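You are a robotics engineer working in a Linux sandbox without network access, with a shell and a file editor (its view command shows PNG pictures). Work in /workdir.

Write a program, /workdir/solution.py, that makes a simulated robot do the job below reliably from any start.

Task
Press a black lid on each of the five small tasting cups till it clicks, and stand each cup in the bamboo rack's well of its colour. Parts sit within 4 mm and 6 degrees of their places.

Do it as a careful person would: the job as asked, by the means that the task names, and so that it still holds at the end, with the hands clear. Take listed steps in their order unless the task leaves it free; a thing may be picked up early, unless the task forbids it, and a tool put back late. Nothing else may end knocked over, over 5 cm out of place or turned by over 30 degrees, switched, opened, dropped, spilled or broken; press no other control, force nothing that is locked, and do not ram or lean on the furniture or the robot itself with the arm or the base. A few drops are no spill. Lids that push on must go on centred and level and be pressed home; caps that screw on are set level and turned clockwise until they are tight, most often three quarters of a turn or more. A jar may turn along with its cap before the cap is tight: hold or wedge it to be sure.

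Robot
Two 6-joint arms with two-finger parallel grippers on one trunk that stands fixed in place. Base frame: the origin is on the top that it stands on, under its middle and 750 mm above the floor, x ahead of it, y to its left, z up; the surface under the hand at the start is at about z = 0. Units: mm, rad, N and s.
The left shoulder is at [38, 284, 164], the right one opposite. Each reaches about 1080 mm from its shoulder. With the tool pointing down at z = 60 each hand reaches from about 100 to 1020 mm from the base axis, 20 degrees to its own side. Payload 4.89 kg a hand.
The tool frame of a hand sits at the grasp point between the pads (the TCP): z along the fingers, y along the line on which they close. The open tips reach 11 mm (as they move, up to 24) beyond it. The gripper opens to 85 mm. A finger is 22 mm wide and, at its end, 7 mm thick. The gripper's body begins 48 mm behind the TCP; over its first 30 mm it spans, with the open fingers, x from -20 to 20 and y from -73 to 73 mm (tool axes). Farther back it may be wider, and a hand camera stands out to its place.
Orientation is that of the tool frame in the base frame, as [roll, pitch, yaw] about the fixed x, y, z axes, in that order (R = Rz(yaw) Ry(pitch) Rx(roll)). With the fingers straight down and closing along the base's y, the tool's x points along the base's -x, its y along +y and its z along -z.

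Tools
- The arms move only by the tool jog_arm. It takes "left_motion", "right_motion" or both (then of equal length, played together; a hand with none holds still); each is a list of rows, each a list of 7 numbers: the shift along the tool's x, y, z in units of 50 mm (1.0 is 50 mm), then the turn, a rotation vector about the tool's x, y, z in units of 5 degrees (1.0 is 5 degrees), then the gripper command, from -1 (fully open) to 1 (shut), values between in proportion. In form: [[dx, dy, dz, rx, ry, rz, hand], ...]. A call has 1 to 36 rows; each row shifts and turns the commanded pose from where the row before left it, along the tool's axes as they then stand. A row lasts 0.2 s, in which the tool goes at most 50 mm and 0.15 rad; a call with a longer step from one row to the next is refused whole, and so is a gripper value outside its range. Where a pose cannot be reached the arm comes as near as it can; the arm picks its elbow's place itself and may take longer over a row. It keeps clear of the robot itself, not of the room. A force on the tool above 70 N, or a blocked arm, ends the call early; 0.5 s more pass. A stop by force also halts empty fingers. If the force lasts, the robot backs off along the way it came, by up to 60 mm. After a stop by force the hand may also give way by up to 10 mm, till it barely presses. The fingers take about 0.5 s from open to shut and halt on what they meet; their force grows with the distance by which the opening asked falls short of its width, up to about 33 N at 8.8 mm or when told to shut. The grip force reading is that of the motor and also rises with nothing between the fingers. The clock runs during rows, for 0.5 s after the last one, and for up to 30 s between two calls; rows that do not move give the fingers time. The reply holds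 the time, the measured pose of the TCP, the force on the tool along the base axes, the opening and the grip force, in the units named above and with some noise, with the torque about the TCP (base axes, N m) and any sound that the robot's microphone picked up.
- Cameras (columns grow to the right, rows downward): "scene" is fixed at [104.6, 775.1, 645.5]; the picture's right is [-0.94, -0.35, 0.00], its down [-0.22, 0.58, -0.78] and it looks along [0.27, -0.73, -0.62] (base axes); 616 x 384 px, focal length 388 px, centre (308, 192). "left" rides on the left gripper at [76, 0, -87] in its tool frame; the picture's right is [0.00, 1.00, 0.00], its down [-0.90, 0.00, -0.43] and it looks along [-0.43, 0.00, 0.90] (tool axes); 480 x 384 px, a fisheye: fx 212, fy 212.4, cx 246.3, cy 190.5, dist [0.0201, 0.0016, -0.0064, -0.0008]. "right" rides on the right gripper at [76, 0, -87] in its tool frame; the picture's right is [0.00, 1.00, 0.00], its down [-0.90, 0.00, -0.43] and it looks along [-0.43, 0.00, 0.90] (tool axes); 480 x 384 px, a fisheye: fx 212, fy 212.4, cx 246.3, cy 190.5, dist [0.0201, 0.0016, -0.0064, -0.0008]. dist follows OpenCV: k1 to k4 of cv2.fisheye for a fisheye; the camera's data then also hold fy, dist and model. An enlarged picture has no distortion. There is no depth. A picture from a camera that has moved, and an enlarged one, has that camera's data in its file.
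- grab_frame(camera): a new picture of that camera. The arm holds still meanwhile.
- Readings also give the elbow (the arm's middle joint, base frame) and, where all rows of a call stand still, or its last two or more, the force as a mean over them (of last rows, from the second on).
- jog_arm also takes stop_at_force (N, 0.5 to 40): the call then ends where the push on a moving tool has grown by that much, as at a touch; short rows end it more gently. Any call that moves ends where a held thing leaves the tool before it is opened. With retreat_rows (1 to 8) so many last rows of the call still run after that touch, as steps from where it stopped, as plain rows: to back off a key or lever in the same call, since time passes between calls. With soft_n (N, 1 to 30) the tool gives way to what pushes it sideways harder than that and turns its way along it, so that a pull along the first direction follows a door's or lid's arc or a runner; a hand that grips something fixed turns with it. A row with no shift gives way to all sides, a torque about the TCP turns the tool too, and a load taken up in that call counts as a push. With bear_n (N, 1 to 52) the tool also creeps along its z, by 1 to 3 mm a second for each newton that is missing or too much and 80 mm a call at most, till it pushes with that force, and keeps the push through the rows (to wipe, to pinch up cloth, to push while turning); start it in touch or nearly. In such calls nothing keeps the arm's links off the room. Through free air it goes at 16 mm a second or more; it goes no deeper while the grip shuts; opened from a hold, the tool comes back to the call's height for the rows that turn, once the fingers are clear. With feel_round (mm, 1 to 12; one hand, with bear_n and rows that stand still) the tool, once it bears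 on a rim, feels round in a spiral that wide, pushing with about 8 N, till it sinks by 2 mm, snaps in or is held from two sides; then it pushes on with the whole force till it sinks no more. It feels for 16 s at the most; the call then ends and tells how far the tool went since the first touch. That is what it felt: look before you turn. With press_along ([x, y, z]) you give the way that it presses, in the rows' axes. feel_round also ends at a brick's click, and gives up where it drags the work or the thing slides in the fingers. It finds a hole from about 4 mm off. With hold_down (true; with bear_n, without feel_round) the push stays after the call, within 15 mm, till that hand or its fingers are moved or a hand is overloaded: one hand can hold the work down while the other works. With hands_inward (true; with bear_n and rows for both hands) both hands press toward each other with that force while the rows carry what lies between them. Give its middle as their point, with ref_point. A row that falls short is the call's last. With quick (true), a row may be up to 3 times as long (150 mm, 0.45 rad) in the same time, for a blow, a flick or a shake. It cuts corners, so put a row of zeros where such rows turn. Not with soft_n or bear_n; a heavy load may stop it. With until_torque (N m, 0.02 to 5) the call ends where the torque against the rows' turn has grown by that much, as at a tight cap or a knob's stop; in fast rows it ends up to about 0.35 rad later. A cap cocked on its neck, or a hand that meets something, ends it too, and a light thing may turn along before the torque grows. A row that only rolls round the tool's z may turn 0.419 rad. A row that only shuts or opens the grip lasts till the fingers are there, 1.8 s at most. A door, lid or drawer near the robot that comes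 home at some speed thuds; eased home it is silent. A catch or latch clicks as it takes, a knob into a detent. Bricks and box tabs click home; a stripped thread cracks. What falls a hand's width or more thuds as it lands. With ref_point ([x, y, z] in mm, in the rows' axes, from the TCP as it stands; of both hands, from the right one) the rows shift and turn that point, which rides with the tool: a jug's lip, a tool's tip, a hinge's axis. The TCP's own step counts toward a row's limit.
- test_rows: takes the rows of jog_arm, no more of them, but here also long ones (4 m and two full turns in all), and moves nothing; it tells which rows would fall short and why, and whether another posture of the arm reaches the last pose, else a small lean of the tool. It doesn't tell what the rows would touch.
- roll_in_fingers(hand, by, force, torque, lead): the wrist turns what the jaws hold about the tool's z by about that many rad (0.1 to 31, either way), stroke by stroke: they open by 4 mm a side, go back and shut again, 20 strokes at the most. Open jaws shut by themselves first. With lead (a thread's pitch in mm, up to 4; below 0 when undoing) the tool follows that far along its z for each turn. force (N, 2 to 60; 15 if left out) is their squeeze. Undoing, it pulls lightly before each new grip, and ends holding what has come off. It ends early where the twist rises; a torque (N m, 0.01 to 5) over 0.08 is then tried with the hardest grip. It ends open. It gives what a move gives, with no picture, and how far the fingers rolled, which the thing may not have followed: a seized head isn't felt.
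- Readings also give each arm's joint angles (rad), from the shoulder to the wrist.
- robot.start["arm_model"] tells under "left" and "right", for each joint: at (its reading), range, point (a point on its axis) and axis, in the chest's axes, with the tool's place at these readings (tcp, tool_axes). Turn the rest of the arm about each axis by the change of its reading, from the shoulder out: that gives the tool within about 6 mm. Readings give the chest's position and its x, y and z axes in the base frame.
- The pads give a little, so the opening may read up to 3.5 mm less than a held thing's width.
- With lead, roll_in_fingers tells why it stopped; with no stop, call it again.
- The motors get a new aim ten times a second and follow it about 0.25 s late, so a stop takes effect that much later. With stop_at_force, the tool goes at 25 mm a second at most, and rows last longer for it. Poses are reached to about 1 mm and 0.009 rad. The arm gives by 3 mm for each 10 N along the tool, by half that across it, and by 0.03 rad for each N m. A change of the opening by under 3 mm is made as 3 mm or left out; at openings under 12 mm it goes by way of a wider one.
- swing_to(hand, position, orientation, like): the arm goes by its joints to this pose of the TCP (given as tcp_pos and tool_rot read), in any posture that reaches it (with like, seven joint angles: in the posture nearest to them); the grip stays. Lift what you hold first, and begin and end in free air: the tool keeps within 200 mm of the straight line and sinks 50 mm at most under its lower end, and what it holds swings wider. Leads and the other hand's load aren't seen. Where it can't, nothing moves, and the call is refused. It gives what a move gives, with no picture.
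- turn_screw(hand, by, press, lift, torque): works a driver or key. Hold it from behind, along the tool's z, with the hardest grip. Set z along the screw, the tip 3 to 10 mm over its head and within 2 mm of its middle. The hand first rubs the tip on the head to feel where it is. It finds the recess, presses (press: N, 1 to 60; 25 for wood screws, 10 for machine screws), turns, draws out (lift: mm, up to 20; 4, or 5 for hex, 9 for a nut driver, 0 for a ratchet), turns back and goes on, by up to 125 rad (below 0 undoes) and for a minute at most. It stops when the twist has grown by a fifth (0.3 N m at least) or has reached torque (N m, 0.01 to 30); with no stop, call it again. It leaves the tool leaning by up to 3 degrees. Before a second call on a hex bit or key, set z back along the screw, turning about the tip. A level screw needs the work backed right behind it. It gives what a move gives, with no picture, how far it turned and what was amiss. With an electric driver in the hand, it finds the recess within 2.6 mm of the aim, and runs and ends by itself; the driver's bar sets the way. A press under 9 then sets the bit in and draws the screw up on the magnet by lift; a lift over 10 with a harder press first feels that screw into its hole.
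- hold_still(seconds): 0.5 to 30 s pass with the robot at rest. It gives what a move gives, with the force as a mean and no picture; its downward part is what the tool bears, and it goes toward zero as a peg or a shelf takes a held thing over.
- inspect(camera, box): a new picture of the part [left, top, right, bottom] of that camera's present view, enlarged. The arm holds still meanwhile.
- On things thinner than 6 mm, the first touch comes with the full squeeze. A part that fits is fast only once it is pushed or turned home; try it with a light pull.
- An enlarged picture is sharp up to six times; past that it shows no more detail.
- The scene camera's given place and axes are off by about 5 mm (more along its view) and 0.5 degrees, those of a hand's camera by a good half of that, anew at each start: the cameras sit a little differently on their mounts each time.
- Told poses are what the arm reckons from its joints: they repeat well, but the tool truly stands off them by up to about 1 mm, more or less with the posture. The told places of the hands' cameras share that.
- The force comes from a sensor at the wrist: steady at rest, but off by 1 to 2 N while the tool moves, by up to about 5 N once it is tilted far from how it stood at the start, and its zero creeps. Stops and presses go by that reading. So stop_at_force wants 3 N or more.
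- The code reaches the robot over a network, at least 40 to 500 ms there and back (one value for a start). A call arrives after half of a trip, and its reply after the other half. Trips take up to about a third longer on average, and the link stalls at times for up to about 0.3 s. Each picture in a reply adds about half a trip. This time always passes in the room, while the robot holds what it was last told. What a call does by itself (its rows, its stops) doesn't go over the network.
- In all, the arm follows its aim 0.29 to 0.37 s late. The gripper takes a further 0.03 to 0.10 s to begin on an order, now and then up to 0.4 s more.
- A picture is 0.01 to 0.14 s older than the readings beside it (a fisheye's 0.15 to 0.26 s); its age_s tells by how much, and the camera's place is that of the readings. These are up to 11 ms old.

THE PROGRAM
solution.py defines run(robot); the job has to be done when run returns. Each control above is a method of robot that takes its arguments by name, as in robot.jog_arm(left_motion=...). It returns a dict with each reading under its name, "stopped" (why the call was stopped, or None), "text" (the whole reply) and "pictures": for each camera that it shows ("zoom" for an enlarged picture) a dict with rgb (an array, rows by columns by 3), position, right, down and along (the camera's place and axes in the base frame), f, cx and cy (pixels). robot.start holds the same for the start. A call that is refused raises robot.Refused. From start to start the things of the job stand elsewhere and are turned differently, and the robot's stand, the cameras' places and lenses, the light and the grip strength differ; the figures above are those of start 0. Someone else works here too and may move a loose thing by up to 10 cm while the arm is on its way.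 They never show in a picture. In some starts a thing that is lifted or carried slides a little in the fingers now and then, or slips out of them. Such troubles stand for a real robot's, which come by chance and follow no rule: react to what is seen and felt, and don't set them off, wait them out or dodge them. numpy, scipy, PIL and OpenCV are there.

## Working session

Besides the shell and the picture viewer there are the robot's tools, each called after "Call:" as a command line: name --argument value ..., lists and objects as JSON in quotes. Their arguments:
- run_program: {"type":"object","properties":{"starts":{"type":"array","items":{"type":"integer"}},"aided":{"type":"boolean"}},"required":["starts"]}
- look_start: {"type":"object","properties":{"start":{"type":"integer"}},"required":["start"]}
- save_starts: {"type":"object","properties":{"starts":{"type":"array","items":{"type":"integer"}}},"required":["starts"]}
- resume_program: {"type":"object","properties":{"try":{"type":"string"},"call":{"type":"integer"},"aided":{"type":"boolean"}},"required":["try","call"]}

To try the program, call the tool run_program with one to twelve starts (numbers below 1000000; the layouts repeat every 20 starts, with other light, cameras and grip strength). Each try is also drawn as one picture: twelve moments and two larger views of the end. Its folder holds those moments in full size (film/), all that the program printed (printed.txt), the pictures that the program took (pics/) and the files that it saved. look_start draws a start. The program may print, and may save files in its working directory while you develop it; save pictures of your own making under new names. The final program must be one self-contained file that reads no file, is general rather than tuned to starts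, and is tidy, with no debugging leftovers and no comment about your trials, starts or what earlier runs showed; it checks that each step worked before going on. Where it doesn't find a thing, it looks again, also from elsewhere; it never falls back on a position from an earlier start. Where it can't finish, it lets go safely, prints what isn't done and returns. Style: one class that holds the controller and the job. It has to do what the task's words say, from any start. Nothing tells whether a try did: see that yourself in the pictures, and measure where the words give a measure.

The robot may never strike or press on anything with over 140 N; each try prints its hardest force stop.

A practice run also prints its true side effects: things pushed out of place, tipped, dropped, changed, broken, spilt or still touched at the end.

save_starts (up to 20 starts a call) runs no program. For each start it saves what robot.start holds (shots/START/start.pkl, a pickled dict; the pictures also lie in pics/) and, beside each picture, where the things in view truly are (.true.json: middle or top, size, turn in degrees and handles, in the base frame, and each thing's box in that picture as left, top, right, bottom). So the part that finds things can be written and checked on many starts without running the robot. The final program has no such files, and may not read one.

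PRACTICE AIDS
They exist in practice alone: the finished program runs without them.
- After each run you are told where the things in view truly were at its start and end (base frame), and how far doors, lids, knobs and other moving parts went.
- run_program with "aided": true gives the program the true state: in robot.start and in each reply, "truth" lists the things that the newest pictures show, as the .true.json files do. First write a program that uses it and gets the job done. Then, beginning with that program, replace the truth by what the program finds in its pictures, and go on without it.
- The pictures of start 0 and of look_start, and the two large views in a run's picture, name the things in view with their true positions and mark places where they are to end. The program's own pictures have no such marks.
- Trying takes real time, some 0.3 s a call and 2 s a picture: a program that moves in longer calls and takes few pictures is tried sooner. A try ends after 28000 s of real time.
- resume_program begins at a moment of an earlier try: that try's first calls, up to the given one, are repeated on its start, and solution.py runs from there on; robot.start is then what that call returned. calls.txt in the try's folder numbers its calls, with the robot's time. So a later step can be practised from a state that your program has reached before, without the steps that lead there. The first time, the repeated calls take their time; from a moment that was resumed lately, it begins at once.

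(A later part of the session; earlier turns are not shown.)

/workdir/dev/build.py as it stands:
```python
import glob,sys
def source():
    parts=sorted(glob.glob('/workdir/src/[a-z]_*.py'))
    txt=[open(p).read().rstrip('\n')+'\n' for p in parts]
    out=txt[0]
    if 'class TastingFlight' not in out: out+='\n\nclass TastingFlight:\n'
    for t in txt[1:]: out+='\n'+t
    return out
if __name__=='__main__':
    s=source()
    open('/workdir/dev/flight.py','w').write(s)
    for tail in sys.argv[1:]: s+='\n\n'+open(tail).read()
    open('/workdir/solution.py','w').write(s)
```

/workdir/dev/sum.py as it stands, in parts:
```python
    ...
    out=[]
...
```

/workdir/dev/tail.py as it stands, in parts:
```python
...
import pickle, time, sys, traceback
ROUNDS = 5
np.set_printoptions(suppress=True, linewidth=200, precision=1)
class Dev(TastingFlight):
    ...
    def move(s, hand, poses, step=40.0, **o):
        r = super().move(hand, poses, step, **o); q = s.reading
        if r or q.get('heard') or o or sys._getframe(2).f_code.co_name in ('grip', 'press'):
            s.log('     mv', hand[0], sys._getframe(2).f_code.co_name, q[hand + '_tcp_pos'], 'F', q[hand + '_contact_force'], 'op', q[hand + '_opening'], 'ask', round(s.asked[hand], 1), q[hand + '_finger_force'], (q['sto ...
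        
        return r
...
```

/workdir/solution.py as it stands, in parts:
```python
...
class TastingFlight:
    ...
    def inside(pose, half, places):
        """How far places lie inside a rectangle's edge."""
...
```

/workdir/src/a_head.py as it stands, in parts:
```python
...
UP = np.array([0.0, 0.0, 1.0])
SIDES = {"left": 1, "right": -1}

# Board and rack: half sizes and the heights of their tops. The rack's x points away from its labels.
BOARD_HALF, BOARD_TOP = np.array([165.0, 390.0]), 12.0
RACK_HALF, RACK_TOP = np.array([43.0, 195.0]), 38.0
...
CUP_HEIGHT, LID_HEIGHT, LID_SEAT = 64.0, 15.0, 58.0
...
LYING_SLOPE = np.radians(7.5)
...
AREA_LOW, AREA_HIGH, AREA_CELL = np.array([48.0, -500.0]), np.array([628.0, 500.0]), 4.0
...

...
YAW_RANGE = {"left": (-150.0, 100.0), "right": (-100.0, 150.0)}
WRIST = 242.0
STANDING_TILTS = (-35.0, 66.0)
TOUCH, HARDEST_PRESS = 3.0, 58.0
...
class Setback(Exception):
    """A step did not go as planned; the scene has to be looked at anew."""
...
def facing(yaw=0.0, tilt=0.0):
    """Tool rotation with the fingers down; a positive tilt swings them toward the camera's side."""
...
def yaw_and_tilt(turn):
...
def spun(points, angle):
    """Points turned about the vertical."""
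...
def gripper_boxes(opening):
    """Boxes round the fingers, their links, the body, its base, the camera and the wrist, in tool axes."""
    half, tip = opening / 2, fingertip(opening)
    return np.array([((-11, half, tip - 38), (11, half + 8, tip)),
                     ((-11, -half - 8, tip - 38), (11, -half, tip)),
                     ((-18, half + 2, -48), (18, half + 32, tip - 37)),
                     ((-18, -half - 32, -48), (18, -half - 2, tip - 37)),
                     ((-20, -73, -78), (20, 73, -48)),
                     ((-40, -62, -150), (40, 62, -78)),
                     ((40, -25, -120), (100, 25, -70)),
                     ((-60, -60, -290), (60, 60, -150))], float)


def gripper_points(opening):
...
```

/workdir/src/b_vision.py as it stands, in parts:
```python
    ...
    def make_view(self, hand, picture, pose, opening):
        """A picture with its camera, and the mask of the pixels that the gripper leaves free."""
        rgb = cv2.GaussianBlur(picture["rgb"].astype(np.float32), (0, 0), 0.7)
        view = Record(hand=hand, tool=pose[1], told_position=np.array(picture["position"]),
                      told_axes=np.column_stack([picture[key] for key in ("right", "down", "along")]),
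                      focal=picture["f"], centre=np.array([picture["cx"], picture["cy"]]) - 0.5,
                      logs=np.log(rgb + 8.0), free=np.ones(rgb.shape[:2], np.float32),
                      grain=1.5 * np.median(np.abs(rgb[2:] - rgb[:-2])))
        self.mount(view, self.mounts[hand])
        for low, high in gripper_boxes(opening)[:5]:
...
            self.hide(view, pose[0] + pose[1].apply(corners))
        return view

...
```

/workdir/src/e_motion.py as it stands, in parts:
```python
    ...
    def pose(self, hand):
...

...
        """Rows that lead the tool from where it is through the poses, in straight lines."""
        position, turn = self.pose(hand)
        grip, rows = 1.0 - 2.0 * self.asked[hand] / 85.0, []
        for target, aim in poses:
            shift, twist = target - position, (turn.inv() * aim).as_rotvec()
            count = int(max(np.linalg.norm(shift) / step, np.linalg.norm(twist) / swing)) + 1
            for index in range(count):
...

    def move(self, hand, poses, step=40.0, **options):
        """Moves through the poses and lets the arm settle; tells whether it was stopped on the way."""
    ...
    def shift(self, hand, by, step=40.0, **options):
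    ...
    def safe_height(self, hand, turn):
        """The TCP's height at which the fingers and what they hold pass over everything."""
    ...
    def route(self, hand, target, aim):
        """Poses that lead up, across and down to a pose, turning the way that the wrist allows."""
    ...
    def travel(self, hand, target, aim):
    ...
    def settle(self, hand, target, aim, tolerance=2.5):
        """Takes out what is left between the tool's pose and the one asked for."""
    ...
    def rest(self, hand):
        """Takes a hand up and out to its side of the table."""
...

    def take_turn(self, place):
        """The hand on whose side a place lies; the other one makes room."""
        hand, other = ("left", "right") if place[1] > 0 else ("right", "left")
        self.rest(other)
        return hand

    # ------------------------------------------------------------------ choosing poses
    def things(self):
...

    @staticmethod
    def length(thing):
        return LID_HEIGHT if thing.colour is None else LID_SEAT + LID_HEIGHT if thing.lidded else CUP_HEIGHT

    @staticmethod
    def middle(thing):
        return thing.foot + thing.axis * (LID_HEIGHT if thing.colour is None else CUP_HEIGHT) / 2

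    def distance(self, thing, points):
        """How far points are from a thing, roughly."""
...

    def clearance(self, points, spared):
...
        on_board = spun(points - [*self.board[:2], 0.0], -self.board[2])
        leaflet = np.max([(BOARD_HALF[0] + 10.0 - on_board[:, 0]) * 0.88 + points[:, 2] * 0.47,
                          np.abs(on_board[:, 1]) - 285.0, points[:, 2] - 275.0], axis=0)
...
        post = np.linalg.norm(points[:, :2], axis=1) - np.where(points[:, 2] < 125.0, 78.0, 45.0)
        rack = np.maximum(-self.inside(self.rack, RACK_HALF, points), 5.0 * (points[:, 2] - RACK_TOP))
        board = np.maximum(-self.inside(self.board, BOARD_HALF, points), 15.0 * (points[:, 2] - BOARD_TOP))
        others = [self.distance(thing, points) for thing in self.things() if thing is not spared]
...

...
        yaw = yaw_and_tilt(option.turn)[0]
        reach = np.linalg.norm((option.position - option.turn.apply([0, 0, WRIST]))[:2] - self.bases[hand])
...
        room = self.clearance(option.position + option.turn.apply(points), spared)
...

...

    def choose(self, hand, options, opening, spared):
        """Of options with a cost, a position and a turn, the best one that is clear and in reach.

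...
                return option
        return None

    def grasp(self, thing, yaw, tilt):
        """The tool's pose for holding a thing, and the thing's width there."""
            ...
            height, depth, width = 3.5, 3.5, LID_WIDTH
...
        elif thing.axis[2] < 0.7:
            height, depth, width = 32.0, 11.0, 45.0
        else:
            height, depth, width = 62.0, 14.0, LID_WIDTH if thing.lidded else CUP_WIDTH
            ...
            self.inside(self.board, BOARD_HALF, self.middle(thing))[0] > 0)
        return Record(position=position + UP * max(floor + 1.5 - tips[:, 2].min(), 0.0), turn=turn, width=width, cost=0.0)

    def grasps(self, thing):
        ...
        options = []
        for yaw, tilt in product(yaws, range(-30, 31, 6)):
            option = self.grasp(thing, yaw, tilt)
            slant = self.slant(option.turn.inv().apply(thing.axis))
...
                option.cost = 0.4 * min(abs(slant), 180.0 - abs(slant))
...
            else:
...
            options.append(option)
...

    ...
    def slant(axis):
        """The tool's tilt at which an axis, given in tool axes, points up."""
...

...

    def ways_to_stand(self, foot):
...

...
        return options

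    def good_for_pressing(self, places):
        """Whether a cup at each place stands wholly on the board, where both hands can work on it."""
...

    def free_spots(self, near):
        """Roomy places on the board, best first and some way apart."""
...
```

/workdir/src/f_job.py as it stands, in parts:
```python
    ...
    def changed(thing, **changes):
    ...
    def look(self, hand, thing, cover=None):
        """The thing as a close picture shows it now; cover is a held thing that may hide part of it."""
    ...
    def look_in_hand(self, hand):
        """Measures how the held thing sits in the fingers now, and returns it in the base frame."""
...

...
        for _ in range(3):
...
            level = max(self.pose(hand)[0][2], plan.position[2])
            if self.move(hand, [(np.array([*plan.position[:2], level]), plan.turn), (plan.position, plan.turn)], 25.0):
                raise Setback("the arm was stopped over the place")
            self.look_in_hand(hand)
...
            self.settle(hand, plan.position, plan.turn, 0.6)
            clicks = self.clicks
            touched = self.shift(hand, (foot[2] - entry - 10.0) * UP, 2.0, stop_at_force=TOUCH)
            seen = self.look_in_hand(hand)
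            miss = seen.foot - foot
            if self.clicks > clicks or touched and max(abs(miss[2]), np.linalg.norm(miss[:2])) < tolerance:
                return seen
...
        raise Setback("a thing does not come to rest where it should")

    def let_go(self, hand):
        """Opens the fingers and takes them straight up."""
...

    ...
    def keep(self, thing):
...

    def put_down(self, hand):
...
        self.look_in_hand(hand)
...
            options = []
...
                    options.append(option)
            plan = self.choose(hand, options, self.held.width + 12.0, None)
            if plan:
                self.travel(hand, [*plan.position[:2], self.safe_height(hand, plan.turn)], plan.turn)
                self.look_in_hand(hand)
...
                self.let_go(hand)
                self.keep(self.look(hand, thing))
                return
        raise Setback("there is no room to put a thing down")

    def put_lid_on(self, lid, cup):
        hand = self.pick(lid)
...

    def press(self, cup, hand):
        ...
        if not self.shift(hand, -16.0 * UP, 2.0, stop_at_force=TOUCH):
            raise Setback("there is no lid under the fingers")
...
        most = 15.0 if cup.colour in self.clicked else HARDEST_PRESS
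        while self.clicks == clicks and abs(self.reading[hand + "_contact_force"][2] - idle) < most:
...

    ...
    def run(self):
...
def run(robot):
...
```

View /workdir/start0/pics/000_scene.png

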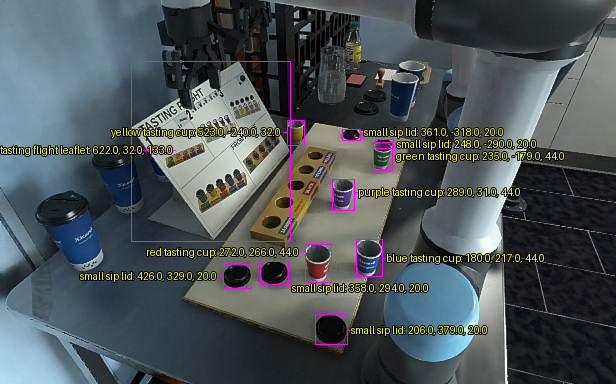

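```bash
cd /workdir
python3 - <<'EOF'
p='/workdir/src/a_head.py'; s=open(p).read()
s=s.replace("GOOD_FIT, SURE_FIT = 0.5, 0.68","GOOD_FIT, SURE_FIT = 0.42, 0.68")
s=s.replace("((-18, half - 6, -48), (18, half + 32, tip - 37))","((-18, half + 2, -48), (18, half + 32, tip - 37))")
s=s.replace("((-18, -half - 32, -48), (18, 6 - half, tip - 37))","((-18, -half - 32, -48), (18, -half - 2, tip - 37))")
open(p,'w').write(s)

p='/workdir/src/b_vision.py'; s=open(p).read()
s=s.replace('''        for low, high in gripper_boxes(opening)[:5]:
            corners = np.array(list(product(*zip(low - 2, high + 2))))
''','''        for low, high in gripper_boxes(opening)[:5]:
            corners = np.array(list(product(*zip(low - 2, high + 2)))) + [0.0, 3.0 * np.sign(low[1] + high[1]), 0.0]
''')
open(p,'w').write(s)

p='/workdir/src/e_motion.py'; s=open(p).read()
a=s.index("    def clearance(self"); b=s.index("    def grasp(self")
s=s[:a]+'''    def clearance(self, points, spared):
        """The least distance of points from the other things, the rack, the robot's post and the area's bounds."""
        on_board = spun(points - [*self.board[:2], 0.0], -self.board[2])
        leaflet = np.max([(BOARD_HALF[0] + 10.0 - on_board[:, 0]) * 0.88 + points[:, 2] * 0.47,
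                          np.abs(on_board[:, 1]) - 285.0, points[:, 2] - 275.0], axis=0)
        beyond = np.maximum(np.minimum(BOARD_HALF[0] + 140.0 - on_board[:, 0], on_board[:, 1] + BOARD_HALF[1] + 90.0),
                            points[:, 2] - 260.0)
        post = np.linalg.norm(points[:, :2], axis=1) - np.where(points[:, 2] < 125.0, 78.0, 45.0)
        rack = np.maximum(-self.inside(self.rack, RACK_HALF, points), 5.0 * (points[:, 2] - RACK_TOP))
        board = np.maximum(-self.inside(self.board, BOARD_HALF, points), 15.0 * (points[:, 2] - BOARD_TOP))
        others = [self.distance(thing, points) for thing in self.things() if thing is not spared]
        return np.min([leaflet, beyond, post, rack, board, 15.0 * points[:, 2], *others])

    def rate(self, hand, option, points, spared):
        """What speaks against a pose of the tool; infinite where it is not clear or not for this arm."""
        yaw = yaw_and_tilt(option.turn)[0]
        reach = np.linalg.norm((option.position - option.turn.apply([0, 0, WRIST]))[:2] - self.bases[hand])
        if not (YAW_RANGE[hand][0] <= yaw <= YAW_RANGE[hand][1] and 232.0 < reach < 830.0):
            return np.inf
        room = self.clearance(option.position + option.turn.apply(points), spared)
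        if room < 1.0:
            return np.inf
        return option.cost - min(room, 12.0) + 0.01 * abs(yaw) + 0.25 * max(265.0 - reach, reach - 780.0, 0.0)

    def in_reach(self, hand, poses):
        rows = self.rows(hand, poses, 80.0, 0.3)
        return len(rows) <= 36 and "every row is in reach" in self.robot.test_rows(**{hand + "_motion": rows})["text"]

    def choose(self, hand, options, opening, spared):
        """Of options with a cost, a position and a turn, the best one that is clear and in reach.

        With each survey, chance has a greater say, so that what failed is not repeated in the same way."""
        points = gripper_points(opening)
        costs = np.array([self.rate(hand, option, points, spared) for option in options])
        for index in np.argsort(costs + self.chance.uniform(0.0, 0.6 * self.surveys, len(costs)))[:25]:
            option = options[index]
            if costs[index] < np.inf and self.in_reach(hand, self.route(hand, option.position, option.turn)):
                return option
        return None

'''+s[b:]
s=s.replace("    def rows(self, hand, poses, step):","    def rows(self, hand, poses, step, swing=0.13):")
s=s.replace("np.linalg.norm(twist) / 0.13","np.linalg.norm(twist) / swing")
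s=s.replace("option.cost = 0.05 * abs(tilt) + 30.0 * (not STANDING_TILTS[0] < slant < STANDING_TILTS[1])",
 "option.cost = 0.2 * abs(tilt) if not STANDING_TILTS[0] < slant < STANDING_TILTS[1] else 0.3 * abs(slant) - 50.0")
a=s.index("    def posed(self"); b=s.index("    def good_for_pressing")
s=s[:a]+'''    def posed(self, foot, yaw, lean=0.0):
        """The tool's pose that brings the held thing's foot to a place, its axis leaning toward the camera's side."""
        turn = facing(yaw, self.slant(self.held.axis) - lean)
        return Record(position=foot - turn.apply(self.held.foot), turn=turn, foot=foot, lean=lean, cost=0.0)

    def ways_to_stand(self, foot):
        return [self.posed(foot, yaw) for yaw in range(-150, 151, 15)]

    def ways_to_lay(self, hand, spot):
        """Poses that lay the held cup down so that it can be taken anew, with the fingers slanting toward its foot."""
        options, slope = [], LYING_SLOPE + np.radians(2.5) * self.held.lidded
        for yaw, side in product(range(-150, 151, 30), (1, -1)):
            axis = spun([-side * np.cos(slope), 0.0, np.sin(slope)], yaw)
            foot = spot + FOOT_RADIUS * np.cos(slope) * UP - CUP_HEIGHT / 2 * axis * [1, 1, 0]
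            option = self.posed(foot, yaw, side * (90.0 - np.degrees(slope)))
            again = self.grasp(self.changed(self.held, foot=foot, axis=axis), (yaw + 90 - 90 * side + 180) % 360 - 180, -30.0)
            option.cost = self.rate(hand, again, gripper_points(again.width + 14.0), None)
            options += [option] * int(abs(yaw_and_tilt(option.turn)[1]) < 60.0)
        return options

'''+s[b:]
s=s.replace("turn=turn, width=width)","turn=turn, width=width, cost=0.0)")
s=s.replace('''        elif thing.axis[2] < 0.7:
            height, depth, width = 32.0, 11.0, 45.0
''','''        elif thing.axis[2] < -0.7:
            height, depth, width = 16.0, 11.0, 41.0
        elif thing.axis[2] < 0.7:
            height, depth, width = 32.0, 11.0, 45.0
''')
s=s.replace('''            if abs(thing.axis[2]) > 0.7:
                option.cost = 0.4 * min(abs(slant), 180.0 - abs(slant))
''','''            if thing.axis[2] > 0.7 or thing.colour is None:
                option.cost = 0.4 * min(abs(slant), 180.0 - abs(slant))
            elif thing.axis[2] < -0.7:
                option.cost = 0.4 * abs(slant)
''')
open(p,'w').write(s)

p='/workdir/src/a_head.py'; s=open(p).read()
s=s.replace("CUP_WIDTH, LID_WIDTH = 52.0, 58.0","CUP_WIDTH, LID_WIDTH, FOOT_RADIUS = 52.0, 58.0, 18.55")
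open(p,'w').write(s)

p='/workdir/src/f_job.py'; s=open(p).read()
a=s.index("    def lower(self"); b=s.index("    def let_go")
s=s[:a]+'''    def lower(self, hand, foot, entry, tolerance, lean=0.0):
        """Sets the held thing down with its foot at a place; entry is the height from which it may touch."""
        yaw, over = yaw_and_tilt(self.pose(hand)[1])[0], np.array([*foot[:2], entry + 5.0])
        for _ in range(3):
            plan = self.posed(over, yaw, lean)
            level = max(self.pose(hand)[0][2], plan.position[2])
            if self.move(hand, [(np.array([*plan.position[:2], level]), plan.turn), (plan.position, plan.turn)], 25.0):
                raise Setback("the arm was stopped over the place")
            self.look_in_hand(hand)
            plan = self.posed(over, yaw, lean)
            self.settle(hand, plan.position, plan.turn, 0.6)
            clicks = self.clicks
            touched = self.shift(hand, (foot[2] - entry - 10.0) * UP, 2.0, stop_at_force=TOUCH)
            seen = self.look_in_hand(hand)
            miss = seen.foot - foot
            if self.clicks > clicks or touched and max(abs(miss[2]), np.linalg.norm(miss[:2])) < tolerance:
                return seen
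            self.shift(hand, (over[2] - seen.foot[2]) * UP, 8.0)
        raise Setback("a thing does not come to rest where it should")

'''+s[b:]
a=s.index("    def put_down(self"); b=s.index("    def put_lid_on")
s=s[:a]+'''    def put_down(self, hand):
        """Stands the held thing on a free spot of the board; a cup that the wrist cannot right is laid there."""
        self.look_in_hand(hand)
        can_stand = STANDING_TILTS[0] < self.slant(self.held.axis) < STANDING_TILTS[1]
        for standing in [True] * int(can_stand) + [False] * (self.held.colour is not None):
            options = []
            for rank, spot in enumerate(self.free_spots(self.pose(hand)[0])):
                for option in self.ways_to_stand(spot) if standing else self.ways_to_lay(hand, spot):
                    option.cost += rank
                    options.append(option)
            plan = self.choose(hand, options, self.held.width + 12.0, None)
            if plan:
                self.travel(hand, [*plan.position[:2], self.safe_height(hand, plan.turn)], plan.turn)
                self.look_in_hand(hand)
                thing = self.lower(hand, plan.foot, plan.foot[2] + 4.0, 5.0, plan.lean)
                if standing:
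                    thing = self.changed(thing, foot=np.array([*thing.foot[:2], BOARD_TOP]), axis=UP)
                self.let_go(hand)
                self.keep(self.look(hand, thing))
                return
        raise Setback("there is no room to put a thing down")

'''+s[b:]
s=s.replace('''            raise Setback("there is no lid under the fingers")
''','''            raise Setback("there is no lid under the fingers")
        if np.linalg.norm(self.look(hand, seen).foot - seen.foot) > 4.0:
            raise Setback("the fingers are not on the lid's middle")
''')
open(p,'w').write(s)

p='/workdir/dev/tail.py'; s=open(p).read()
s=s.replace("(q['stopped'] or '')[:60]","(q['stopped'] or '')[:60 if 'force on' in (q['stopped'] or '') or 'held thing' in (q['stopped'] or '') else 300]")
s=s.replace("if q.get('heard') not in (None, '', 'snap') or (r and not o): s.EV.append('%.0fs:%s/%s' % (q['time'], q.get('heard'), (q['stopped'] or '')[:30]))\n","\n")
s=s.replace("s.run(); print(s.EV)","s.run()")
s=s.replace("ROUNDS = 3","ROUNDS = 5")
open(p,'w').write(s)
EOF
python3 dev/build.py dev/tail.py && python3 -c "import solution" && grep -n "STANDING_TILTS\|def grasps" -A0 solution.py
```

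```text
39:STANDING_TILTS = (-35.0, 66.0)
--
783:    def grasps(self, thing):
--
796:                option.cost = 0.2 * abs(tilt) if not STANDING_TILTS[0] < slant < STANDING_TILTS[1] else 0.3 * abs(slant) - 50.0
--
968:        can_stand = STANDING_TILTS[0] < self.slant(self.held.axis) < STANDING_TILTS[1]
```

```bash
cd /workdir && python3 - <<'EOF'
p='/workdir/src/e_motion.py'; s=open(p).read()
s=s.replace('''    def take_turn(self, place):
        """The hand on whose side a place lies; the other one makes room."""
        hand, other = ("left", "right") if place[1] > 0 else ("right", "left")
        self.rest(other)
        return hand
''','''    @staticmethod
    def hand_for(place):
        return "left" if place[1] > 0 else "right"

    def take_turn(self, place):
        """The hand on whose side a place lies; the other one makes room."""
        self.rest(OTHER[self.hand_for(place)])
        return self.hand_for(place)
''')
s=s.replace("def ways_to_lay(self, hand, spot):","def ways_to_lay(self, spot):")
s=s.replace("option.cost = self.rate(hand, again,","option.cost = self.rate(self.hand_for(spot), again,")
s=s.replace("options += [option] * int(abs(yaw_and_tilt(option.turn)[1]) < 60.0)","options += [option] * int(TILTS[0] < yaw_and_tilt(option.turn)[1] < TILTS[1])")
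s=s.replace("product(yaws, range(-30, 31, 6))","product(yaws, range(-30, 61 if thing.axis[2] < -0.7 else 37, 6))")
s=s.replace("STANDING_TILTS","TILTS")
open(p,'w').write(s)
p='/workdir/src/f_job.py'; s=open(p).read()
s=s.replace("STANDING_TILTS","TILTS").replace("self.ways_to_lay(hand, spot)","self.ways_to_lay(spot)")
open(p,'w').write(s)
p='/workdir/src/a_head.py'; s=open(p).read()
s=s.replace("STANDING_TILTS = (-35.0, 66.0)","TILTS = (-42.0, 66.0)").replace('SIDES = {"left": 1, "right": -1}\n','SIDES = {"left": 1, "right": -1}\nOTHER = {"left": "right", "right": "left"}\n')
open(p,'w').write(s)
EOF
python3 dev/build.py dev/tail.py && python3 -c "import solution"
```

```text
(no output)
```

Call:
run_program --starts '[11,14,19,4]' --aided true

```text
start 11: the program ran to its end; ended at 1033 s after 681 calls; force stops 0; side effects: none; picture: runs/015_start11/film.png
truly, at the start (base frame, mm): green tasting cup middle [319.0, 54.0, 44.0], turned 135.0 degrees; yellow tasting cup middle [273.0, -202.0, 44.0], turned 114.0 degrees; red tasting cup middle [259.0, -94.0, 44.0], turned 171.0 degrees; blue tasting cup middle [180.0, 26.0, 22.0], turned 83.0 degrees; purple tasting cup middle [244.0, 140.0, 44.0], turned 160.0 degrees; small sip lid middle [408.0, 244.0, 20.0], turned -90.0 degrees; small sip lid middle [529.0, 267.0, 20.0], turned -171.0 degrees; small sip lid middle [356.0, -299.0, 20.0], turned -110.0 degrees; small sip lid middle [488.0, -296.0, 20.0], turned 60.0 degrees; small sip lid middle [246.0, 221.0, 20.0], turned -168.0 degrees; cup lid middle [810.0, 213.0, 153.0], turned 30.0 degrees; sip flap middle [824.0, 189.0, 162.0], turned to 0.0 degrees (shut 0.0, open 184.0); sip flap middle [819.0, 393.0, 162.0],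 turned to 0.0 degrees (shut 0.0, open 184.0); paper cup middle [810.0, 213.0, 75.0], turned 30.0 degrees; cup lid middle [829.0, 419.0, 153.0], turned -19.0 degrees; sip flap middle [849.0, -160.0, 162.0], turned to 0.0 degrees (shut 0.0, open 184.0)
truly, at the end (base frame, mm): green tasting cup middle [467.0, 126.0, 50.0], turned 165.0 degrees; yellow tasting cup middle [468.0, 50.0, 50.0], turned 145.0 degrees; red tasting cup middle [467.0, -27.0, 50.0], turned -84.0 degrees; blue tasting cup middle [467.0, -102.0, 50.0], turned 74.0 degrees; purple tasting cup middle [467.0, -179.0, 50.0], turned 70.0 degrees; small sip lid middle [467.0, -102.0, 84.0], turned -152.0 degrees; small sip lid middle [467.0, 126.0, 84.0], turned -66.0 degrees; small sip lid middle [468.0, 50.0, 84.0], turned -153.0 degrees; small sip lid middle [467.0, -27.0, 84.0], turned 165.0 degrees; small sip lid middle [467.0, -179.0, 84.0], turned 12.0 degrees; sip flap middle [819.0, 393.0, 162.0], turned to 0.0 degrees (shut 0.0, open 184.0); cup lid middle [829.0, 419.0, 153.0], turned -19.0 degrees; water jug middle [565.0, -660.0, 95.0], turned -90.0 degrees; sip flap middle [853.0, -386.0, 162.0], turned to 0.0 degrees (shut 0.0, open 184.0); cup lid middle [852.0, -358.0, 153.0], turned 2.0 degrees; cup lid middle [810.0, 213.0, 153.0], turned 30.0 degrees
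truly, parts that move: sip flap turns from 0 (shut) to 184 (open) degrees: 0 at the start, 0 to 0 on the way, 0 at the end; sip flap turns from 0 (shut) to 184 (open) degrees: 0 at the start, 0 to 0 on the way, 0 at the end; sip flap turns from 0 (shut) to 184 (open) degrees: 0 at the start, 0 to 0 on the way, 0 at the end; sip flap turns from 0 (shut) to 184 (open) degrees: 0 at the start, 0 to 0 on the way, 0 at the end; sip flap turns from 0 (shut) to 184 (open) degrees: 0 at the start, 0 to 0 on the way, 0 at the end; sip flap turns from 0 (shut) to 184 (open) degrees: 0 at the start, 0 to 0 on the way, 0 at the end
Looking again: the held thing is not to be made out
Looking again: the held thing is not to be made out
Looking again: a thing is not where it was
All five cups are lidded and in their wells.

start 14: the program ran to its end; ended at 1202 s after 738 calls; force stops 0; side effects: none; picture: runs/015_start14/film.png
truly, at the start (base frame, mm): green tasting cup middle [325.0, -51.0, 44.0], turned 147.0 degrees; yellow tasting cup middle [256.0, -203.0, 44.0], turned 67.0 degrees; red tasting cup middle [285.0, 164.0, 44.0], turned -86.0 degrees; blue tasting cup middle [299.0, 97.0, 44.0], turned 86.0 degrees; purple tasting cup middle [182.0, 54.0, 22.0], turned -96.0 degrees; small sip lid middle [408.0, 244.0, 20.0], turned -90.0 degrees; small sip lid middle [527.0, 316.0, 20.0], turned -24.0 degrees; small sip lid middle [225.0, -45.0, 20.0], turned -104.0 degrees; small sip lid middle [515.0, -322.0, 20.0], turned 156.0 degrees; small sip lid middle [274.0, 261.0, 20.0], turned -33.0 degrees; sip flap middle [778.0, -343.0, 162.0], turned to 0.0 degrees (shut 0.0, open 184.0); cup lid middle [793.0, -320.0, 153.0], turned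 -34.0 degrees; paper cup middle [793.0, -320.0, 75.0], turned -34.0 degrees; tasting flight leaflet middle [670.0, -15.0, 133.0], turned -89.0 degrees; sip flap middle [797.0, 365.0, 162.0], turned to 0.0 degrees (shut 0.0, open 184.0); cup lid middle [843.0, 201.0, 153.0], turned 10.0 degrees
truly, at the end (base frame, mm): green tasting cup middle [326.0, -51.0, 44.0], turned 147.0 degrees; yellow tasting cup middle [256.0, -202.0, 44.0], turned 67.0 degrees; red tasting cup middle [288.0, 140.0, 44.0], turned -89.0 degrees; blue tasting cup middle [299.0, 92.0, 47.0], turned 88.0 degrees; purple tasting cup middle [267.0, 232.0, 34.0], turned -61.0 degrees; small sip lid middle [300.0, 86.0, 80.0], turned 2.0 degrees; small sip lid middle [527.0, 316.0, 20.0], turned -24.0 degrees; small sip lid middle [326.0, -51.0, 78.0], turned -118.0 degrees; small sip lid middle [256.0, -202.0, 78.0], turned 111.0 degrees; small sip lid middle [288.0, 139.0, 78.0], turned -20.0 degrees; sip flap middle [778.0, -343.0, 162.0], turned to 0.0 degrees (shut 0.0, open 184.0); sip flap middle [797.0, 365.0, 162.0], turned to 0.0 degrees (shut 0.0, open 184.0); cup lid middle [793.0, -320.0, 153.0], turned -34.0 degrees; cup lid middle [812.0, 389.0, 153.0], turned -32.0 degrees; water jug middle [565.0, -660.0, 95.0], turned -90.0 degrees; paper cup middle [290.0, -570.0, 75.0], turned -105.0 degrees
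truly, parts that move: sip flap turns from 0 (shut) to 184 (open) degrees: 0 at the start, 0 to 0 on the way, 0 at the end; sip flap turns from 0 (shut) to 184 (open) degrees: 0 at the start, 0 to 0 on the way, 0 at the end; sip flap turns from 0 (shut) to 184 (open) degrees: 0 at the start, 0 to 0 on the way, 0 at the end; sip flap turns from 0 (shut) to 184 (open) degrees: 0 at the start, 0 to 0 on the way, 0 at the end; sip flap turns from 0 (shut) to 184 (open) degrees: 0 at the start, 0 to 0 on the way, 0 at the end
Looking again: the arm did not reach its place
Looking again: the fingers met something on their way down
Looking again: the fingers met something on their way down
Looking again: the fingers met something on their way down
Not done: the cup for well 1 from the left is not in its well; the cup for well 2 from the left is not in its well; the cup for well 3 from the left was not found; the cup for well 4 from the left has no lid pressed on; the cup for well 5 from the left has no lid pressed on

start 19: the program ran to its end; ended at 688 s after 471 calls; force stops 0; side effects: none; picture: runs/015_start19/film.png
truly, at the start (base frame, mm): green tasting cup middle [283.0, -70.0, 44.0], turned -98.0 degrees; yellow tasting cup middle [133.0, -18.0, 22.0], turned -31.0 degrees; red tasting cup middle [179.0, 237.0, 44.0], turned 91.0 degrees; blue tasting cup middle [206.0, -227.0, 44.0], turned 175.0 degrees; purple tasting cup middle [187.0, 119.0, 44.0], turned -7.0 degrees; small sip lid middle [368.0, 263.0, 20.0], turned -5.0 degrees; small sip lid middle [461.0, 258.0, 20.0], turned -176.0 degrees; small sip lid middle [310.0, -268.0, 20.0], turned -171.0 degrees; small sip lid middle [433.0, -337.0, 20.0], turned 0.0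 degrees; small sip lid middle [195.0, 323.0, 20.0], turned 37.0 degrees; cup lid middle [774.0, -279.0, 153.0], turned -2.0 degrees; tasting flight leaflet middle [612.0, 6.0, 133.0], turned -90.0 degrees; sip flap middle [783.0, 215.0, 162.0], turned to 0.0 degrees (shut 0.0, open 184.0); cup lid middle [797.0, -128.0, 153.0], turned 5.0 degrees; sip flap middle [773.0, -307.0, 162.0], turned to 0.0 degrees (shut 0.0, open 184.0); cup lid middle [782.0, 243.0, 153.0], turned 1.0 degrees
truly, at the end (base frame, mm): green tasting cup middle [283.0, -70.0, 44.0], turned -98.0 degrees; yellow tasting cup middle [287.0, 50.0, 34.0], turned -70.0 degrees; red tasting cup middle [179.0, 237.0, 44.0], turned 91.0 degrees; blue tasting cup middle [206.0, -227.0, 44.0], turned 174.0 degrees; purple tasting cup middle [187.0, 119.0, 44.0], turned -7.0 degrees; small sip lid middle [368.0, 263.0, 20.0], turned -5.0 degrees; small sip lid middle [461.0, 258.0, 20.0], turned -176.0 degrees; small sip lid middle [310.0, -268.0, 20.0], turned -171.0 degrees; small sip lid middle [433.0, -337.0, 20.0], turned 0.0 degrees; small sip lid middle [195.0, 323.0, 20.0], turned 37.0 degrees; cup lid middle [776.0, 406.0, 153.0], turned -38.0 degrees; sip flap middle [773.0, -307.0, 162.0], turned to 0.0 degrees (shut 0.0, open 184.0); cup lid middle [774.0, -279.0, 153.0], turned -2.0 degrees; cup lid middle [782.0, 243.0, 153.0], turned 1.0 degrees; sip flap middle [783.0, 215.0, 162.0], turned to 0.0 degrees (shut 0.0, open 184.0); water jug middle [515.0, -660.0, 95.0], turned -90.0 degrees
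truly, parts that move: sip flap turns from 0 (shut) to 184 (open) degrees: 0 at the start, 0 to 0 on the way, 0 at the end; sip flap turns from 0 (shut) to 184 (open) degrees: 0 at the start, 0 to 0 on the way, 0 at the end; sip flap turns from 0 (shut) to 184 (open) degrees: 0 at the start, 0 to 0 on the way, 0 at the end; sip flap turns from 0 (shut) to 184 (open) degrees: 0 at the start, 0 to 0 on the way, 0 at the end
Looking again: a thing does not come to rest where it should
Looking again: the held thing is not to be made out
Looking again: the held thing is not to be made out
Looking again: the held thing is not to be made out
Looking again: the held thing is not to be made out
Not done: the cup for well 1 from the left has no lid pressed on; the cup for well 2 from the left was not found; the cup for well 3 from the left has no lid pressed on; the cup for well 4 from the left has no lid pressed on; the cup for well 5 from the left has no lid pressed on

start 4: the program ran to its end; ended at 787 s after 570 calls; force stops 0; side effects: none; picture: runs/015_start4/film.png
truly, at the start (base frame, mm): green tasting cup middle [239.0, -156.0, 44.0], turned -155.0 degrees; yellow tasting cup middle [284.0, -316.0, 44.0], turned 140.0 degrees; red tasting cup middle [243.0, 255.0, 44.0], turned 36.0 degrees; blue tasting cup middle [302.0, -59.0, 44.0], turned -69.0 degrees; purple tasting cup middle [199.0, 156.0, 44.0], turned -164.0 degrees; small sip lid middle [358.0, 294.0, 20.0], turned -90.0 degrees; small sip lid middle [482.0, 310.0, 20.0], turned -82.0 degrees; small sip lid middle [199.0, -59.0, 20.0], turned 21.0 degrees; small sip lid middle [417.0, -319.0, 20.0], turned -95.0 degrees; cup lid middle [788.0, 408.0, 153.0], turned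 13.0 degrees; sip flap middle [794.0, 381.0, 162.0], turned to 0.0 degrees (shut 0.0, open 184.0); cup lid middle [780.0, 273.0, 153.0], turned 4.0 degrees; sip flap middle [800.0, -126.0, 162.0], turned to 0.0 degrees (shut 0.0, open 184.0); cup lid middle [793.0, -303.0, 153.0], turned 10.0 degrees; paper cup middle [788.0, 408.0, 75.0], turned 13.0 degrees; sip flap middle [782.0, 245.0, 162.0], turned to 0.0 degrees (shut 0.0, open 184.0)
truly, at the end (base frame, mm): green tasting cup middle [417.0, 176.0, 50.0], turned -169.0 degrees; yellow tasting cup middle [417.0, 100.0, 50.0], turned 77.0 degrees; red tasting cup middle [418.0, 23.0, 50.0], turned 24.0 degrees; blue tasting cup middle [417.0, -51.0, 50.0], turned -100.0 degrees; purple tasting cup middle [417.0, -128.0, 50.0], turned -179.0 degrees; small sip lid middle [418.0, 23.0, 84.0], turned -104.0 degrees; small sip lid middle [417.0, 176.0, 84.0], turned -111.0 degrees; small sip lid middle [417.0, -51.0, 84.0], turned 36.0 degrees; small sip lid middle [417.0, 100.0, 84.0], turned -110.0 degrees; small sip lid middle [417.0, -128.0, 84.0], turned -96.0 degrees; cup lid middle [788.0, 408.0, 153.0], turned 13.0 degrees; sip flap middle [794.0, 381.0, 162.0], turned to 0.0 degrees (shut 0.0, open 184.0); water jug middle [515.0, -610.0, 95.0], turned -90.0 degrees; sip flap middle [798.0, -330.0, 162.0], turned to 0.0 degrees (shut 0.0, open 184.0); cup lid middle [780.0, 273.0, 153.0], turned 4.0 degrees; cup lid middle [793.0, -303.0, 153.0], turned 10.0 degrees
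truly, parts that move: sip flap turns from 0 (shut) to 184 (open) degrees: 0 at the start, 0 to 0 on the way, 0 at the end; sip flap turns from 0 (shut) to 184 (open) degrees: 0 at the start, 0 to 0 on the way, 0 at the end; sip flap turns from 0 (shut) to 184 (open) degrees: 0 at the start, 0 to 0 on the way, 0 at the end; sip flap turns from 0 (shut) to 184 (open) degrees: 0 at the start, 0 to 0 on the way, 0 at the end; sip flap turns from 0 (shut) to 184 (open) degrees: 0 at the start, 0 to 0 on the way, 0 at the end; sip flap turns from 0 (shut) to 184 (open) degrees: 0 at the start, 0 to 0 on the way, 0 at the end; sip flap turns from 0 (shut) to 184 (open) degrees: 0 at the start, 0 to 0 on the way, 0 at the end; sip flap turns from 0 (shut) to 184 (open) degrees: 0 at the start, 0 to 0 on the way, 0 at the end
Looking again: a thing does not come to rest where it should
All five cups are lidded and in their wells.
```

```bash
cd /workdir; python3 dev/sum.py 015
```

```text
015_start11 S@7 put_down put_down 
   188 !! look_in_hand the held thing is not to be made out pic 49 ['B [379. 138.9 36.3] ax[-75. 42. 50.] q0.00', 'B [379. 138.9 31.3] ax[-75. 42. 50.] q0.00', 'B [385.7 134.8 6
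    recover 
   188 !! look_in_hand the held thing is not to be made out pic 50 ['B [379. 138.9 36.3] ax[-75. 42. 50.] q0.00', 'B [379. 138.9 31.3] ax[-75. 42. 50.] q0.00', 'B [386.7 135.7 6
    S@201 put_down 
   315 !! look_in_hand the held thing is not to be made out pic 85 ['B [378.6 138.3 36.2] ax[-75. 43. 50.] q0.00', 'B [378.6 138.3 31.2] ax[-75. 43. 50.] q0.00', 'B [384.7 129.5
    recover 
   315 !! look_in_hand the held thing is not to be made out pic 86 ['B [378.6 138.3 36.2] ax[-75. 43. 50.] q0.00', 'B [378.6 138.3 31.2] ax[-75. 43. 50.] q0.00', 'B [383.7 132.5
    S@329 put_down LP snap12 LB 
   519 !! look a thing is not where it was pic 138 ['lid [400.7 241.3 12.2] ax[0.5 0.1] q0.06', 'lid [409.6 263.2 12.3] ax[0.5 0.1] q0.09']
    recover S@527 LY snap21 LB snap20 LG snap20 LR snap16 WG WY WR WB WP S@972
015_start14 S@7 LR snap22 LG snap11 LB snap21 LY snap17 S@355 put_down 
   577 !! lower the arm did not reach its place pic 136 ['P [295.2 244.5 32.5] ax[-78. -44. 45.] q0.34', 'P [294. 248.3 24.3] ax[-74. -47. 49.] q0.33', 'P [295.2 247.9 44.3] ax[
    recover put_down S@610 
   786 !! pick the fingers met something on their way down pic 196 ['P [293.3 246.2 30.9] ax[-86. -50. 12.] q0.82']
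    recover S@794 
   979 !! pick the fingers met something on their way down pic 252 ['P [293.1 246.3 30.9] ax[-86. -50. 12.] q0.81']
    recover S@987 
   1194 !! pick the fingers met something on their way down pic 310 ['P [292.9 246.1 30.8] ax[-86. -50. 12.] q0.86']
    recover
015_start19 S@7 put_down 
   183 !! lower a thing does not come to rest where it should pic 49 ['Y [308. 51.1 26.9] ax[-99. -1. 15.] q0.77']
    recover put_down S@206 put_down 
   310 !! look_in_hand the held thing is not to be made out pic 90 ['Y [317.3 48.8 35.6] ax[-87. -1. 50.] q0.00', 'Y [317.3 48.8 30.6] ax[-87. -1. 50.] q0.00', 'Y [323.8 49.7 60
    recover 
   310 !! look_in_hand the held thing is not to be made out pic 91 ['Y [317.3 48.8 35.6] ax[-87. -1. 50.] q0.00', 'Y [317.3 48.8 30.6] ax[-87. -1. 50.] q0.00', 'Y [325.8 52.2 62
    S@324 put_down 
   429 !! look_in_hand the held thing is not to be made out pic 126 ['Y [316.4 49.1 35.6] ax[-86. -2. 50.] q0.00', 'Y [316.4 49.1 30.6] ax[-86. -2. 50.] q0.00', 'Y [322.2 56.4 6
    recover 
   429 !! look_in_hand the held thing is not to be made out pic 127 ['Y [316.4 49.1 35.6] ax[-86. -2. 50.] q0.00', 'Y [316.4 49.1 30.6] ax[-86. -2. 50.] q0.00', 'Y [319.2 57.5 6
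    S@443 put_down 
   553 !! look_in_hand the held thing is not to be made out pic 162 ['Y [317.4 51. 34.5] ax[-86. -1. 50.] q0.00', 'Y [317.4 51. 29.5] ax[-86. -1. 50.] q0.00', 'Y [325.4 55.3 63.
    recover 
   553 !! look_in_hand the held thing is not to be made out pic 163 ['Y [317.4 51. 34.5] ax[-86. -1. 50.] q0.00', 'Y [317.4 51. 29.5] ax[-86. -1. 50.] q0.00', 'Y [325.4 56.1 63.
    S@566 put_down 
   675 !! look_in_hand the held thing is not to be made out pic 198 ['Y [316.2 50. 36.1] ax[-86. 1. 50.] q0.00', 'Y [316.2 50. 31.1] ax[-86. 1. 50.] q0.00', 'Y [324.2 56. 63.9] 
    recover 
   675 !! look_in_hand the held thing is not to be made out pic 199 ['Y [316.2 50. 36.1] ax[-86. 1. 50.] q0.00', 'Y [316.2 50. 31.1] ax[-86. 1. 50.] q0.00', 'Y [325. 55.9 63.9] 
   
015_start4 S@8 put_down put_down 
   222 !! lower a thing does not come to rest where it should pic 58 ['R [286. 215.4 6.9] ax[0. 1.] q0.80']
    recover put_down 
   249 !! lower a thing does not come to rest where it should pic 67 ['R [286.2 215.7 7.1] ax[-0.1 0.2] q0.83']
    S@259 LB snap16 LR snap14 LY snap10 LP snap14 LG snap14 WG WY WR WB WP S@730
```

```bash
cd /workdir && L(){ awk -v a=$2 -v b=$3 '$1>=a && $1<=b' runs/$1/log.txt | cut -c1-200; }; echo S4; L 015_start4 195 222 | grep -v examine| head -9; echo S14; L 015_start14 60 200 | grep examine | cut -c1-110; L 015_start14 530 610 | grep -v examine;  L 015_start14 760 790 | grep -v examine
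```

```text
S4
 195.9 put_down left
 195.9    look_in_hand p51 R [243.2 256.   35.1] ax[-0.5 -0.2] q0.73 err[-0.1  0.9 -0.9] t0 [73] R [-7.5  0.8 68.7] ax[ 12.  -1. -99.] q0.73
 195.9    choose left (array([286.4, 214.4,  81.1]), array([-0.,  7.]), 'room 45.2')
 198.1    look_in_hand p52 R [286.4 215.2  96.5] ax[-0.1 -0.3] q0.73 err[ 0.4  0.  -1.5] t0 [73] R [-7.6  0.7 69.6] ax[ 11.  -0. -99.] q0.73
 198.1 lower left [285.9 215.2  12. ] 16.0 5.0 0.0
 200.3    look_in_hand p53 R [297.1 215.9  17.2] ax[-7.6 -0.4] q0.78 err[ 6.8  0.7 -6.1] t0 [33 37 39 31 27 25 21 78] R [-19.1   1.   73. ] ax[ 24.  -1. -97.] q0.78
 206.2      mv l lower [285.0, 214.2, 82.3] F [-0.1, 0.9, 2.1] op 48.8 ask 47.5 3.6  
 206.2    look_in_hand p54 R [286.2 214.9   6.4] ax[ 0.2 -0.2] q0.80 err[ 6.3  0.7 -7.6] t8 [80] R [-19.6   0.6  73.3] ax[ 24.  -0. -97.] q0.80
 209.3    look_in_hand p55 R [285.7 213.6  21.1] ax[-0.1  0.9] q0.76 err[ 6.7  0.1 -7.9] t8 [76] R [-19.5  -0.7  73. ] ax[ 25.   2. -97.] q0.76
S14
  78.2    examine p21 G [324.6 -50.2  13.1] ax[-0.6  0. ] q0.77 err[-0.7  0.8  1.1] t0 [22 23 19 20  8 13  8  
  85.1    examine p23 Y [ 255.1 -201.6   12.2] ax[-0.1 -0.4] q0.80 err[-1.   1.2  0.2] t0 [20 25 19 19 18 20 2
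  97.5    examine p25 R [285.5 163.5  13.5] ax[-0.8  0. ] q0.64 err[ 0.  -0.5  1.5] t0 [24 28 21 21 17 21  8 1
 104.9    examine p27 None  [11 10 12 11  9  9  7  8] 
 111.8    examine p29 B [299.7  96.5  12.7] ax[-0.7 -0. ] q0.67 err[ 0.3 -0.5  0.7] t0 [67 67 28 27 25 22 25 2
 118.0    examine p31 None  [21 20 15 20 18 19 12 13] 
 124.5    examine p33 lid [408.1 243.4  12.9] ax[-0.6  0.8] q0.68 err[ 0.  -0.5  0.4] t0 [68 68 34 35] 
 129.6    examine p35 lid [273.8 260.9  12.4] ax[ 1.6 -0.1] q0.57 err[ 0.  -0.1 -0.1] t0 [55 57 35 34] 
 135.8    examine p37 lid [527.4 315.4  12.5] ax[-0.6  0.8] q0.70 err[ 0.3 -0.5 -0. ] t0 [69 70 30 35] 
 145.3    examine p39 lid [224.2 -44.3  12.4] ax[ 0.4 -0.4] q0.73 err[-0.8  0.7 -0.1] t0 [74 73 36 35] 
 151.9    examine p41 lid [ 514.5 -321.1   12.2] ax[-0.  -0.3] q0.74 err[-0.5  0.9 -0.3] t0 [73 74 41 40] 
 547.9 pick P [213.8  52.3  13.2] ax[-99.   5.  16.] q0.49
 547.9    choose left (array([183.4,  53.8,  29.6]), array([-3.,  6.]), 'room 18.1')
 551.6    look p132 P [213.8  50.3  14.3] ax[-99.   7.  15.] q0.46 err[ 0.2 -1.6 -3. ] t83 [46] 
 554.0    look p133 P [213.8  50.2  15. ] ax[-99.   7.  14.] q0.48 err[ 0.2 -1.6 -2.4] t83 [48] 
 557.7      mv l f [183.3, 52.2, 31.4] F [-0.1, -1.0, 0.1] op 59.2 ask 59.0 0.1  
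 559.5      mv l grip [183.3, 52.3, 31.7] F [-0.5, -0.3, 2.7] op 43.3 ask 40.5 5.5  
 561.5 put_down left
 561.5    look_in_hand p134 P [213.4  51.8  40.5] ax[-99.   5.  13.] q0.51 err[-0.3  0.5 -0.2] t84 [35 34 33 42 33 36 32 58] P [-31.4   0.6  11.6] ax[100.   0.  -3.] q0.51
 561.5    choose left (array([269.7, 232.5,  45.1]), array([30.,  6.]), 'room 37.1')
 566.8    look_in_hand p135 P [298.3 246.9 136. ] ax[-86. -50.  11.] q0.58 err[ 1.8  0.  -2.4] t84 [39 33 31 45 35 26 35 62] P [-33.3  -0.4  12.4] ax[100.  -1.  -2.] q0.58
 566.8 lower left [295.4 248.   30.4] 34.39130217848418 5.0 82.5
 570.8    look_in_hand p136 P [295.4 247.8  44.1] ax[-84. -52.  13.] q0.60 err[ 0.4  0.  -1.7] t83 [48 34 33 43 41 34 33 63] P [-32.5   0.7  11.7] ax[100.  -4.  -1.] q0.60
 577.4 !! lower the arm did not reach its place pic 136 ['P [295.2 244.5  32.5] ax[-78. -44.  45.] q0.34', 'P [294.  248.3  24.3] ax[-74. -47.  49.] q0.33', 'P [295.2 247.9  44.3] ax[-84. -53.  13.] q
 577.4 recover
 577.4    look_in_hand p137 P [296.3 247.3  42.6] ax[-84. -53.  13.] q0.62 err[ 1.4 -0.6 -1.3] t83 [50 41 40 50 38 40 39 61] P [-33.    1.2  11.5] ax[100.  -4.  -1.] q0.62
 577.4 put_down left
 577.4    look_in_hand p138 P [296.6 248.6  41.8] ax[-84. -53.  13.] q0.60 err[ 0.9 -0.4 -1.1] t83 [43 42 34 50 40 34 36 62] P [-34.    2.3  12.3] ax[100.  -5.  -1.] q0.60
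 577.4    choose left (array([268.6, 229.9,  46.6]), array([30.,  7.]), 'room 34.9')
 584.9    look_in_hand p139 P [295.2 247.1 133.2] ax[-83. -54.  12.] q0.51 err[ 1.5  0.9 -3.2] t82 [29 29 33 39 28 33 28 52] P [-33.8   1.   12.4] ax[100.  -5.   0.] q0.51
 584.9 lower left [295.4 248.   30.4] 34.39130217848418 5.0 82.5
 588.8    look_in_hand p140 P [294.9 247.2  40.2] ax[-83. -54.  14.] q0.57 err[ 1.3 -0.  -2.2] t82 [40 38 33 45 39 38 34 63] P [-33.3   1.1  12.2] ax[100.  -5.  -1.] q0.57
 597.5      mv l lower [269.3, 230.4, 43.3] F [-0.6, -0.4, 0.1] op 42.4 ask 40.5 6.0 stopped in row 9 (left hand): the force on the tool changed  
 597.5    look_in_hand p141 P [295.6 247.2  28.7] ax[-83. -54.  11.] q0.61 err[ 0.9 -0.1 -1.8] t84 [41 41 38 53 38 42 34 61] P [-32.6   1.3  10.9] ax[100.  -5.   1.] q0.61
 600.8      mv l grip [269.3, 230.5, 43.3] F [-0.3, -0.6, -0.1] op 54.7 ask 54.4 0.0  
 603.1    look p142 P [294.6 247.7  27.4] ax[-85. -50.  14.] q0.80 err[ 0.3 -0.3 -2.1] t83 [80] 
 605.1      mv l grip [269.1, 230.8, 139.2] F [-1.1, -0.8, -0.5] op 62.9 ask 62.7 0.0  
 776.1 pick P [293.9 248.6  32.2] ax[-84. -53.  11.] q0.51
 776.1    choose left (array([262. , 228.7,  45.6]), array([ 32., -30.]), 'room 36.3')
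 780.3    look p195 P [293.  246.5  30.5] ax[-86. -50.  13.] q0.75 err[-1.4 -1.4  0.8] t83 [75] 
 782.6    look p196 P [293.3 246.2  30.9] ax[-86. -50.  12.] q0.82 err[-1.2 -1.7  0.8] t83 [82] 
 786.9      mv l f [261.3, 226.5, 66.5] F [-1.0, 1.2, 1.2] op 59.2 ask 59.0 0.0 stopped in row 8 (left hand): the force on the tool changed  
 786.9 !! pick the fingers met something on their way down pic 196 ['P [293.3 246.2  30.9] ax[-86. -50.  12.] q0.82']
 786.9 recover
 788.5      mv l grip [261.3, 226.4, 66.7] F [-0.9, 1.3, 1.0] op 67.2 ask 67.2 0.0  
```

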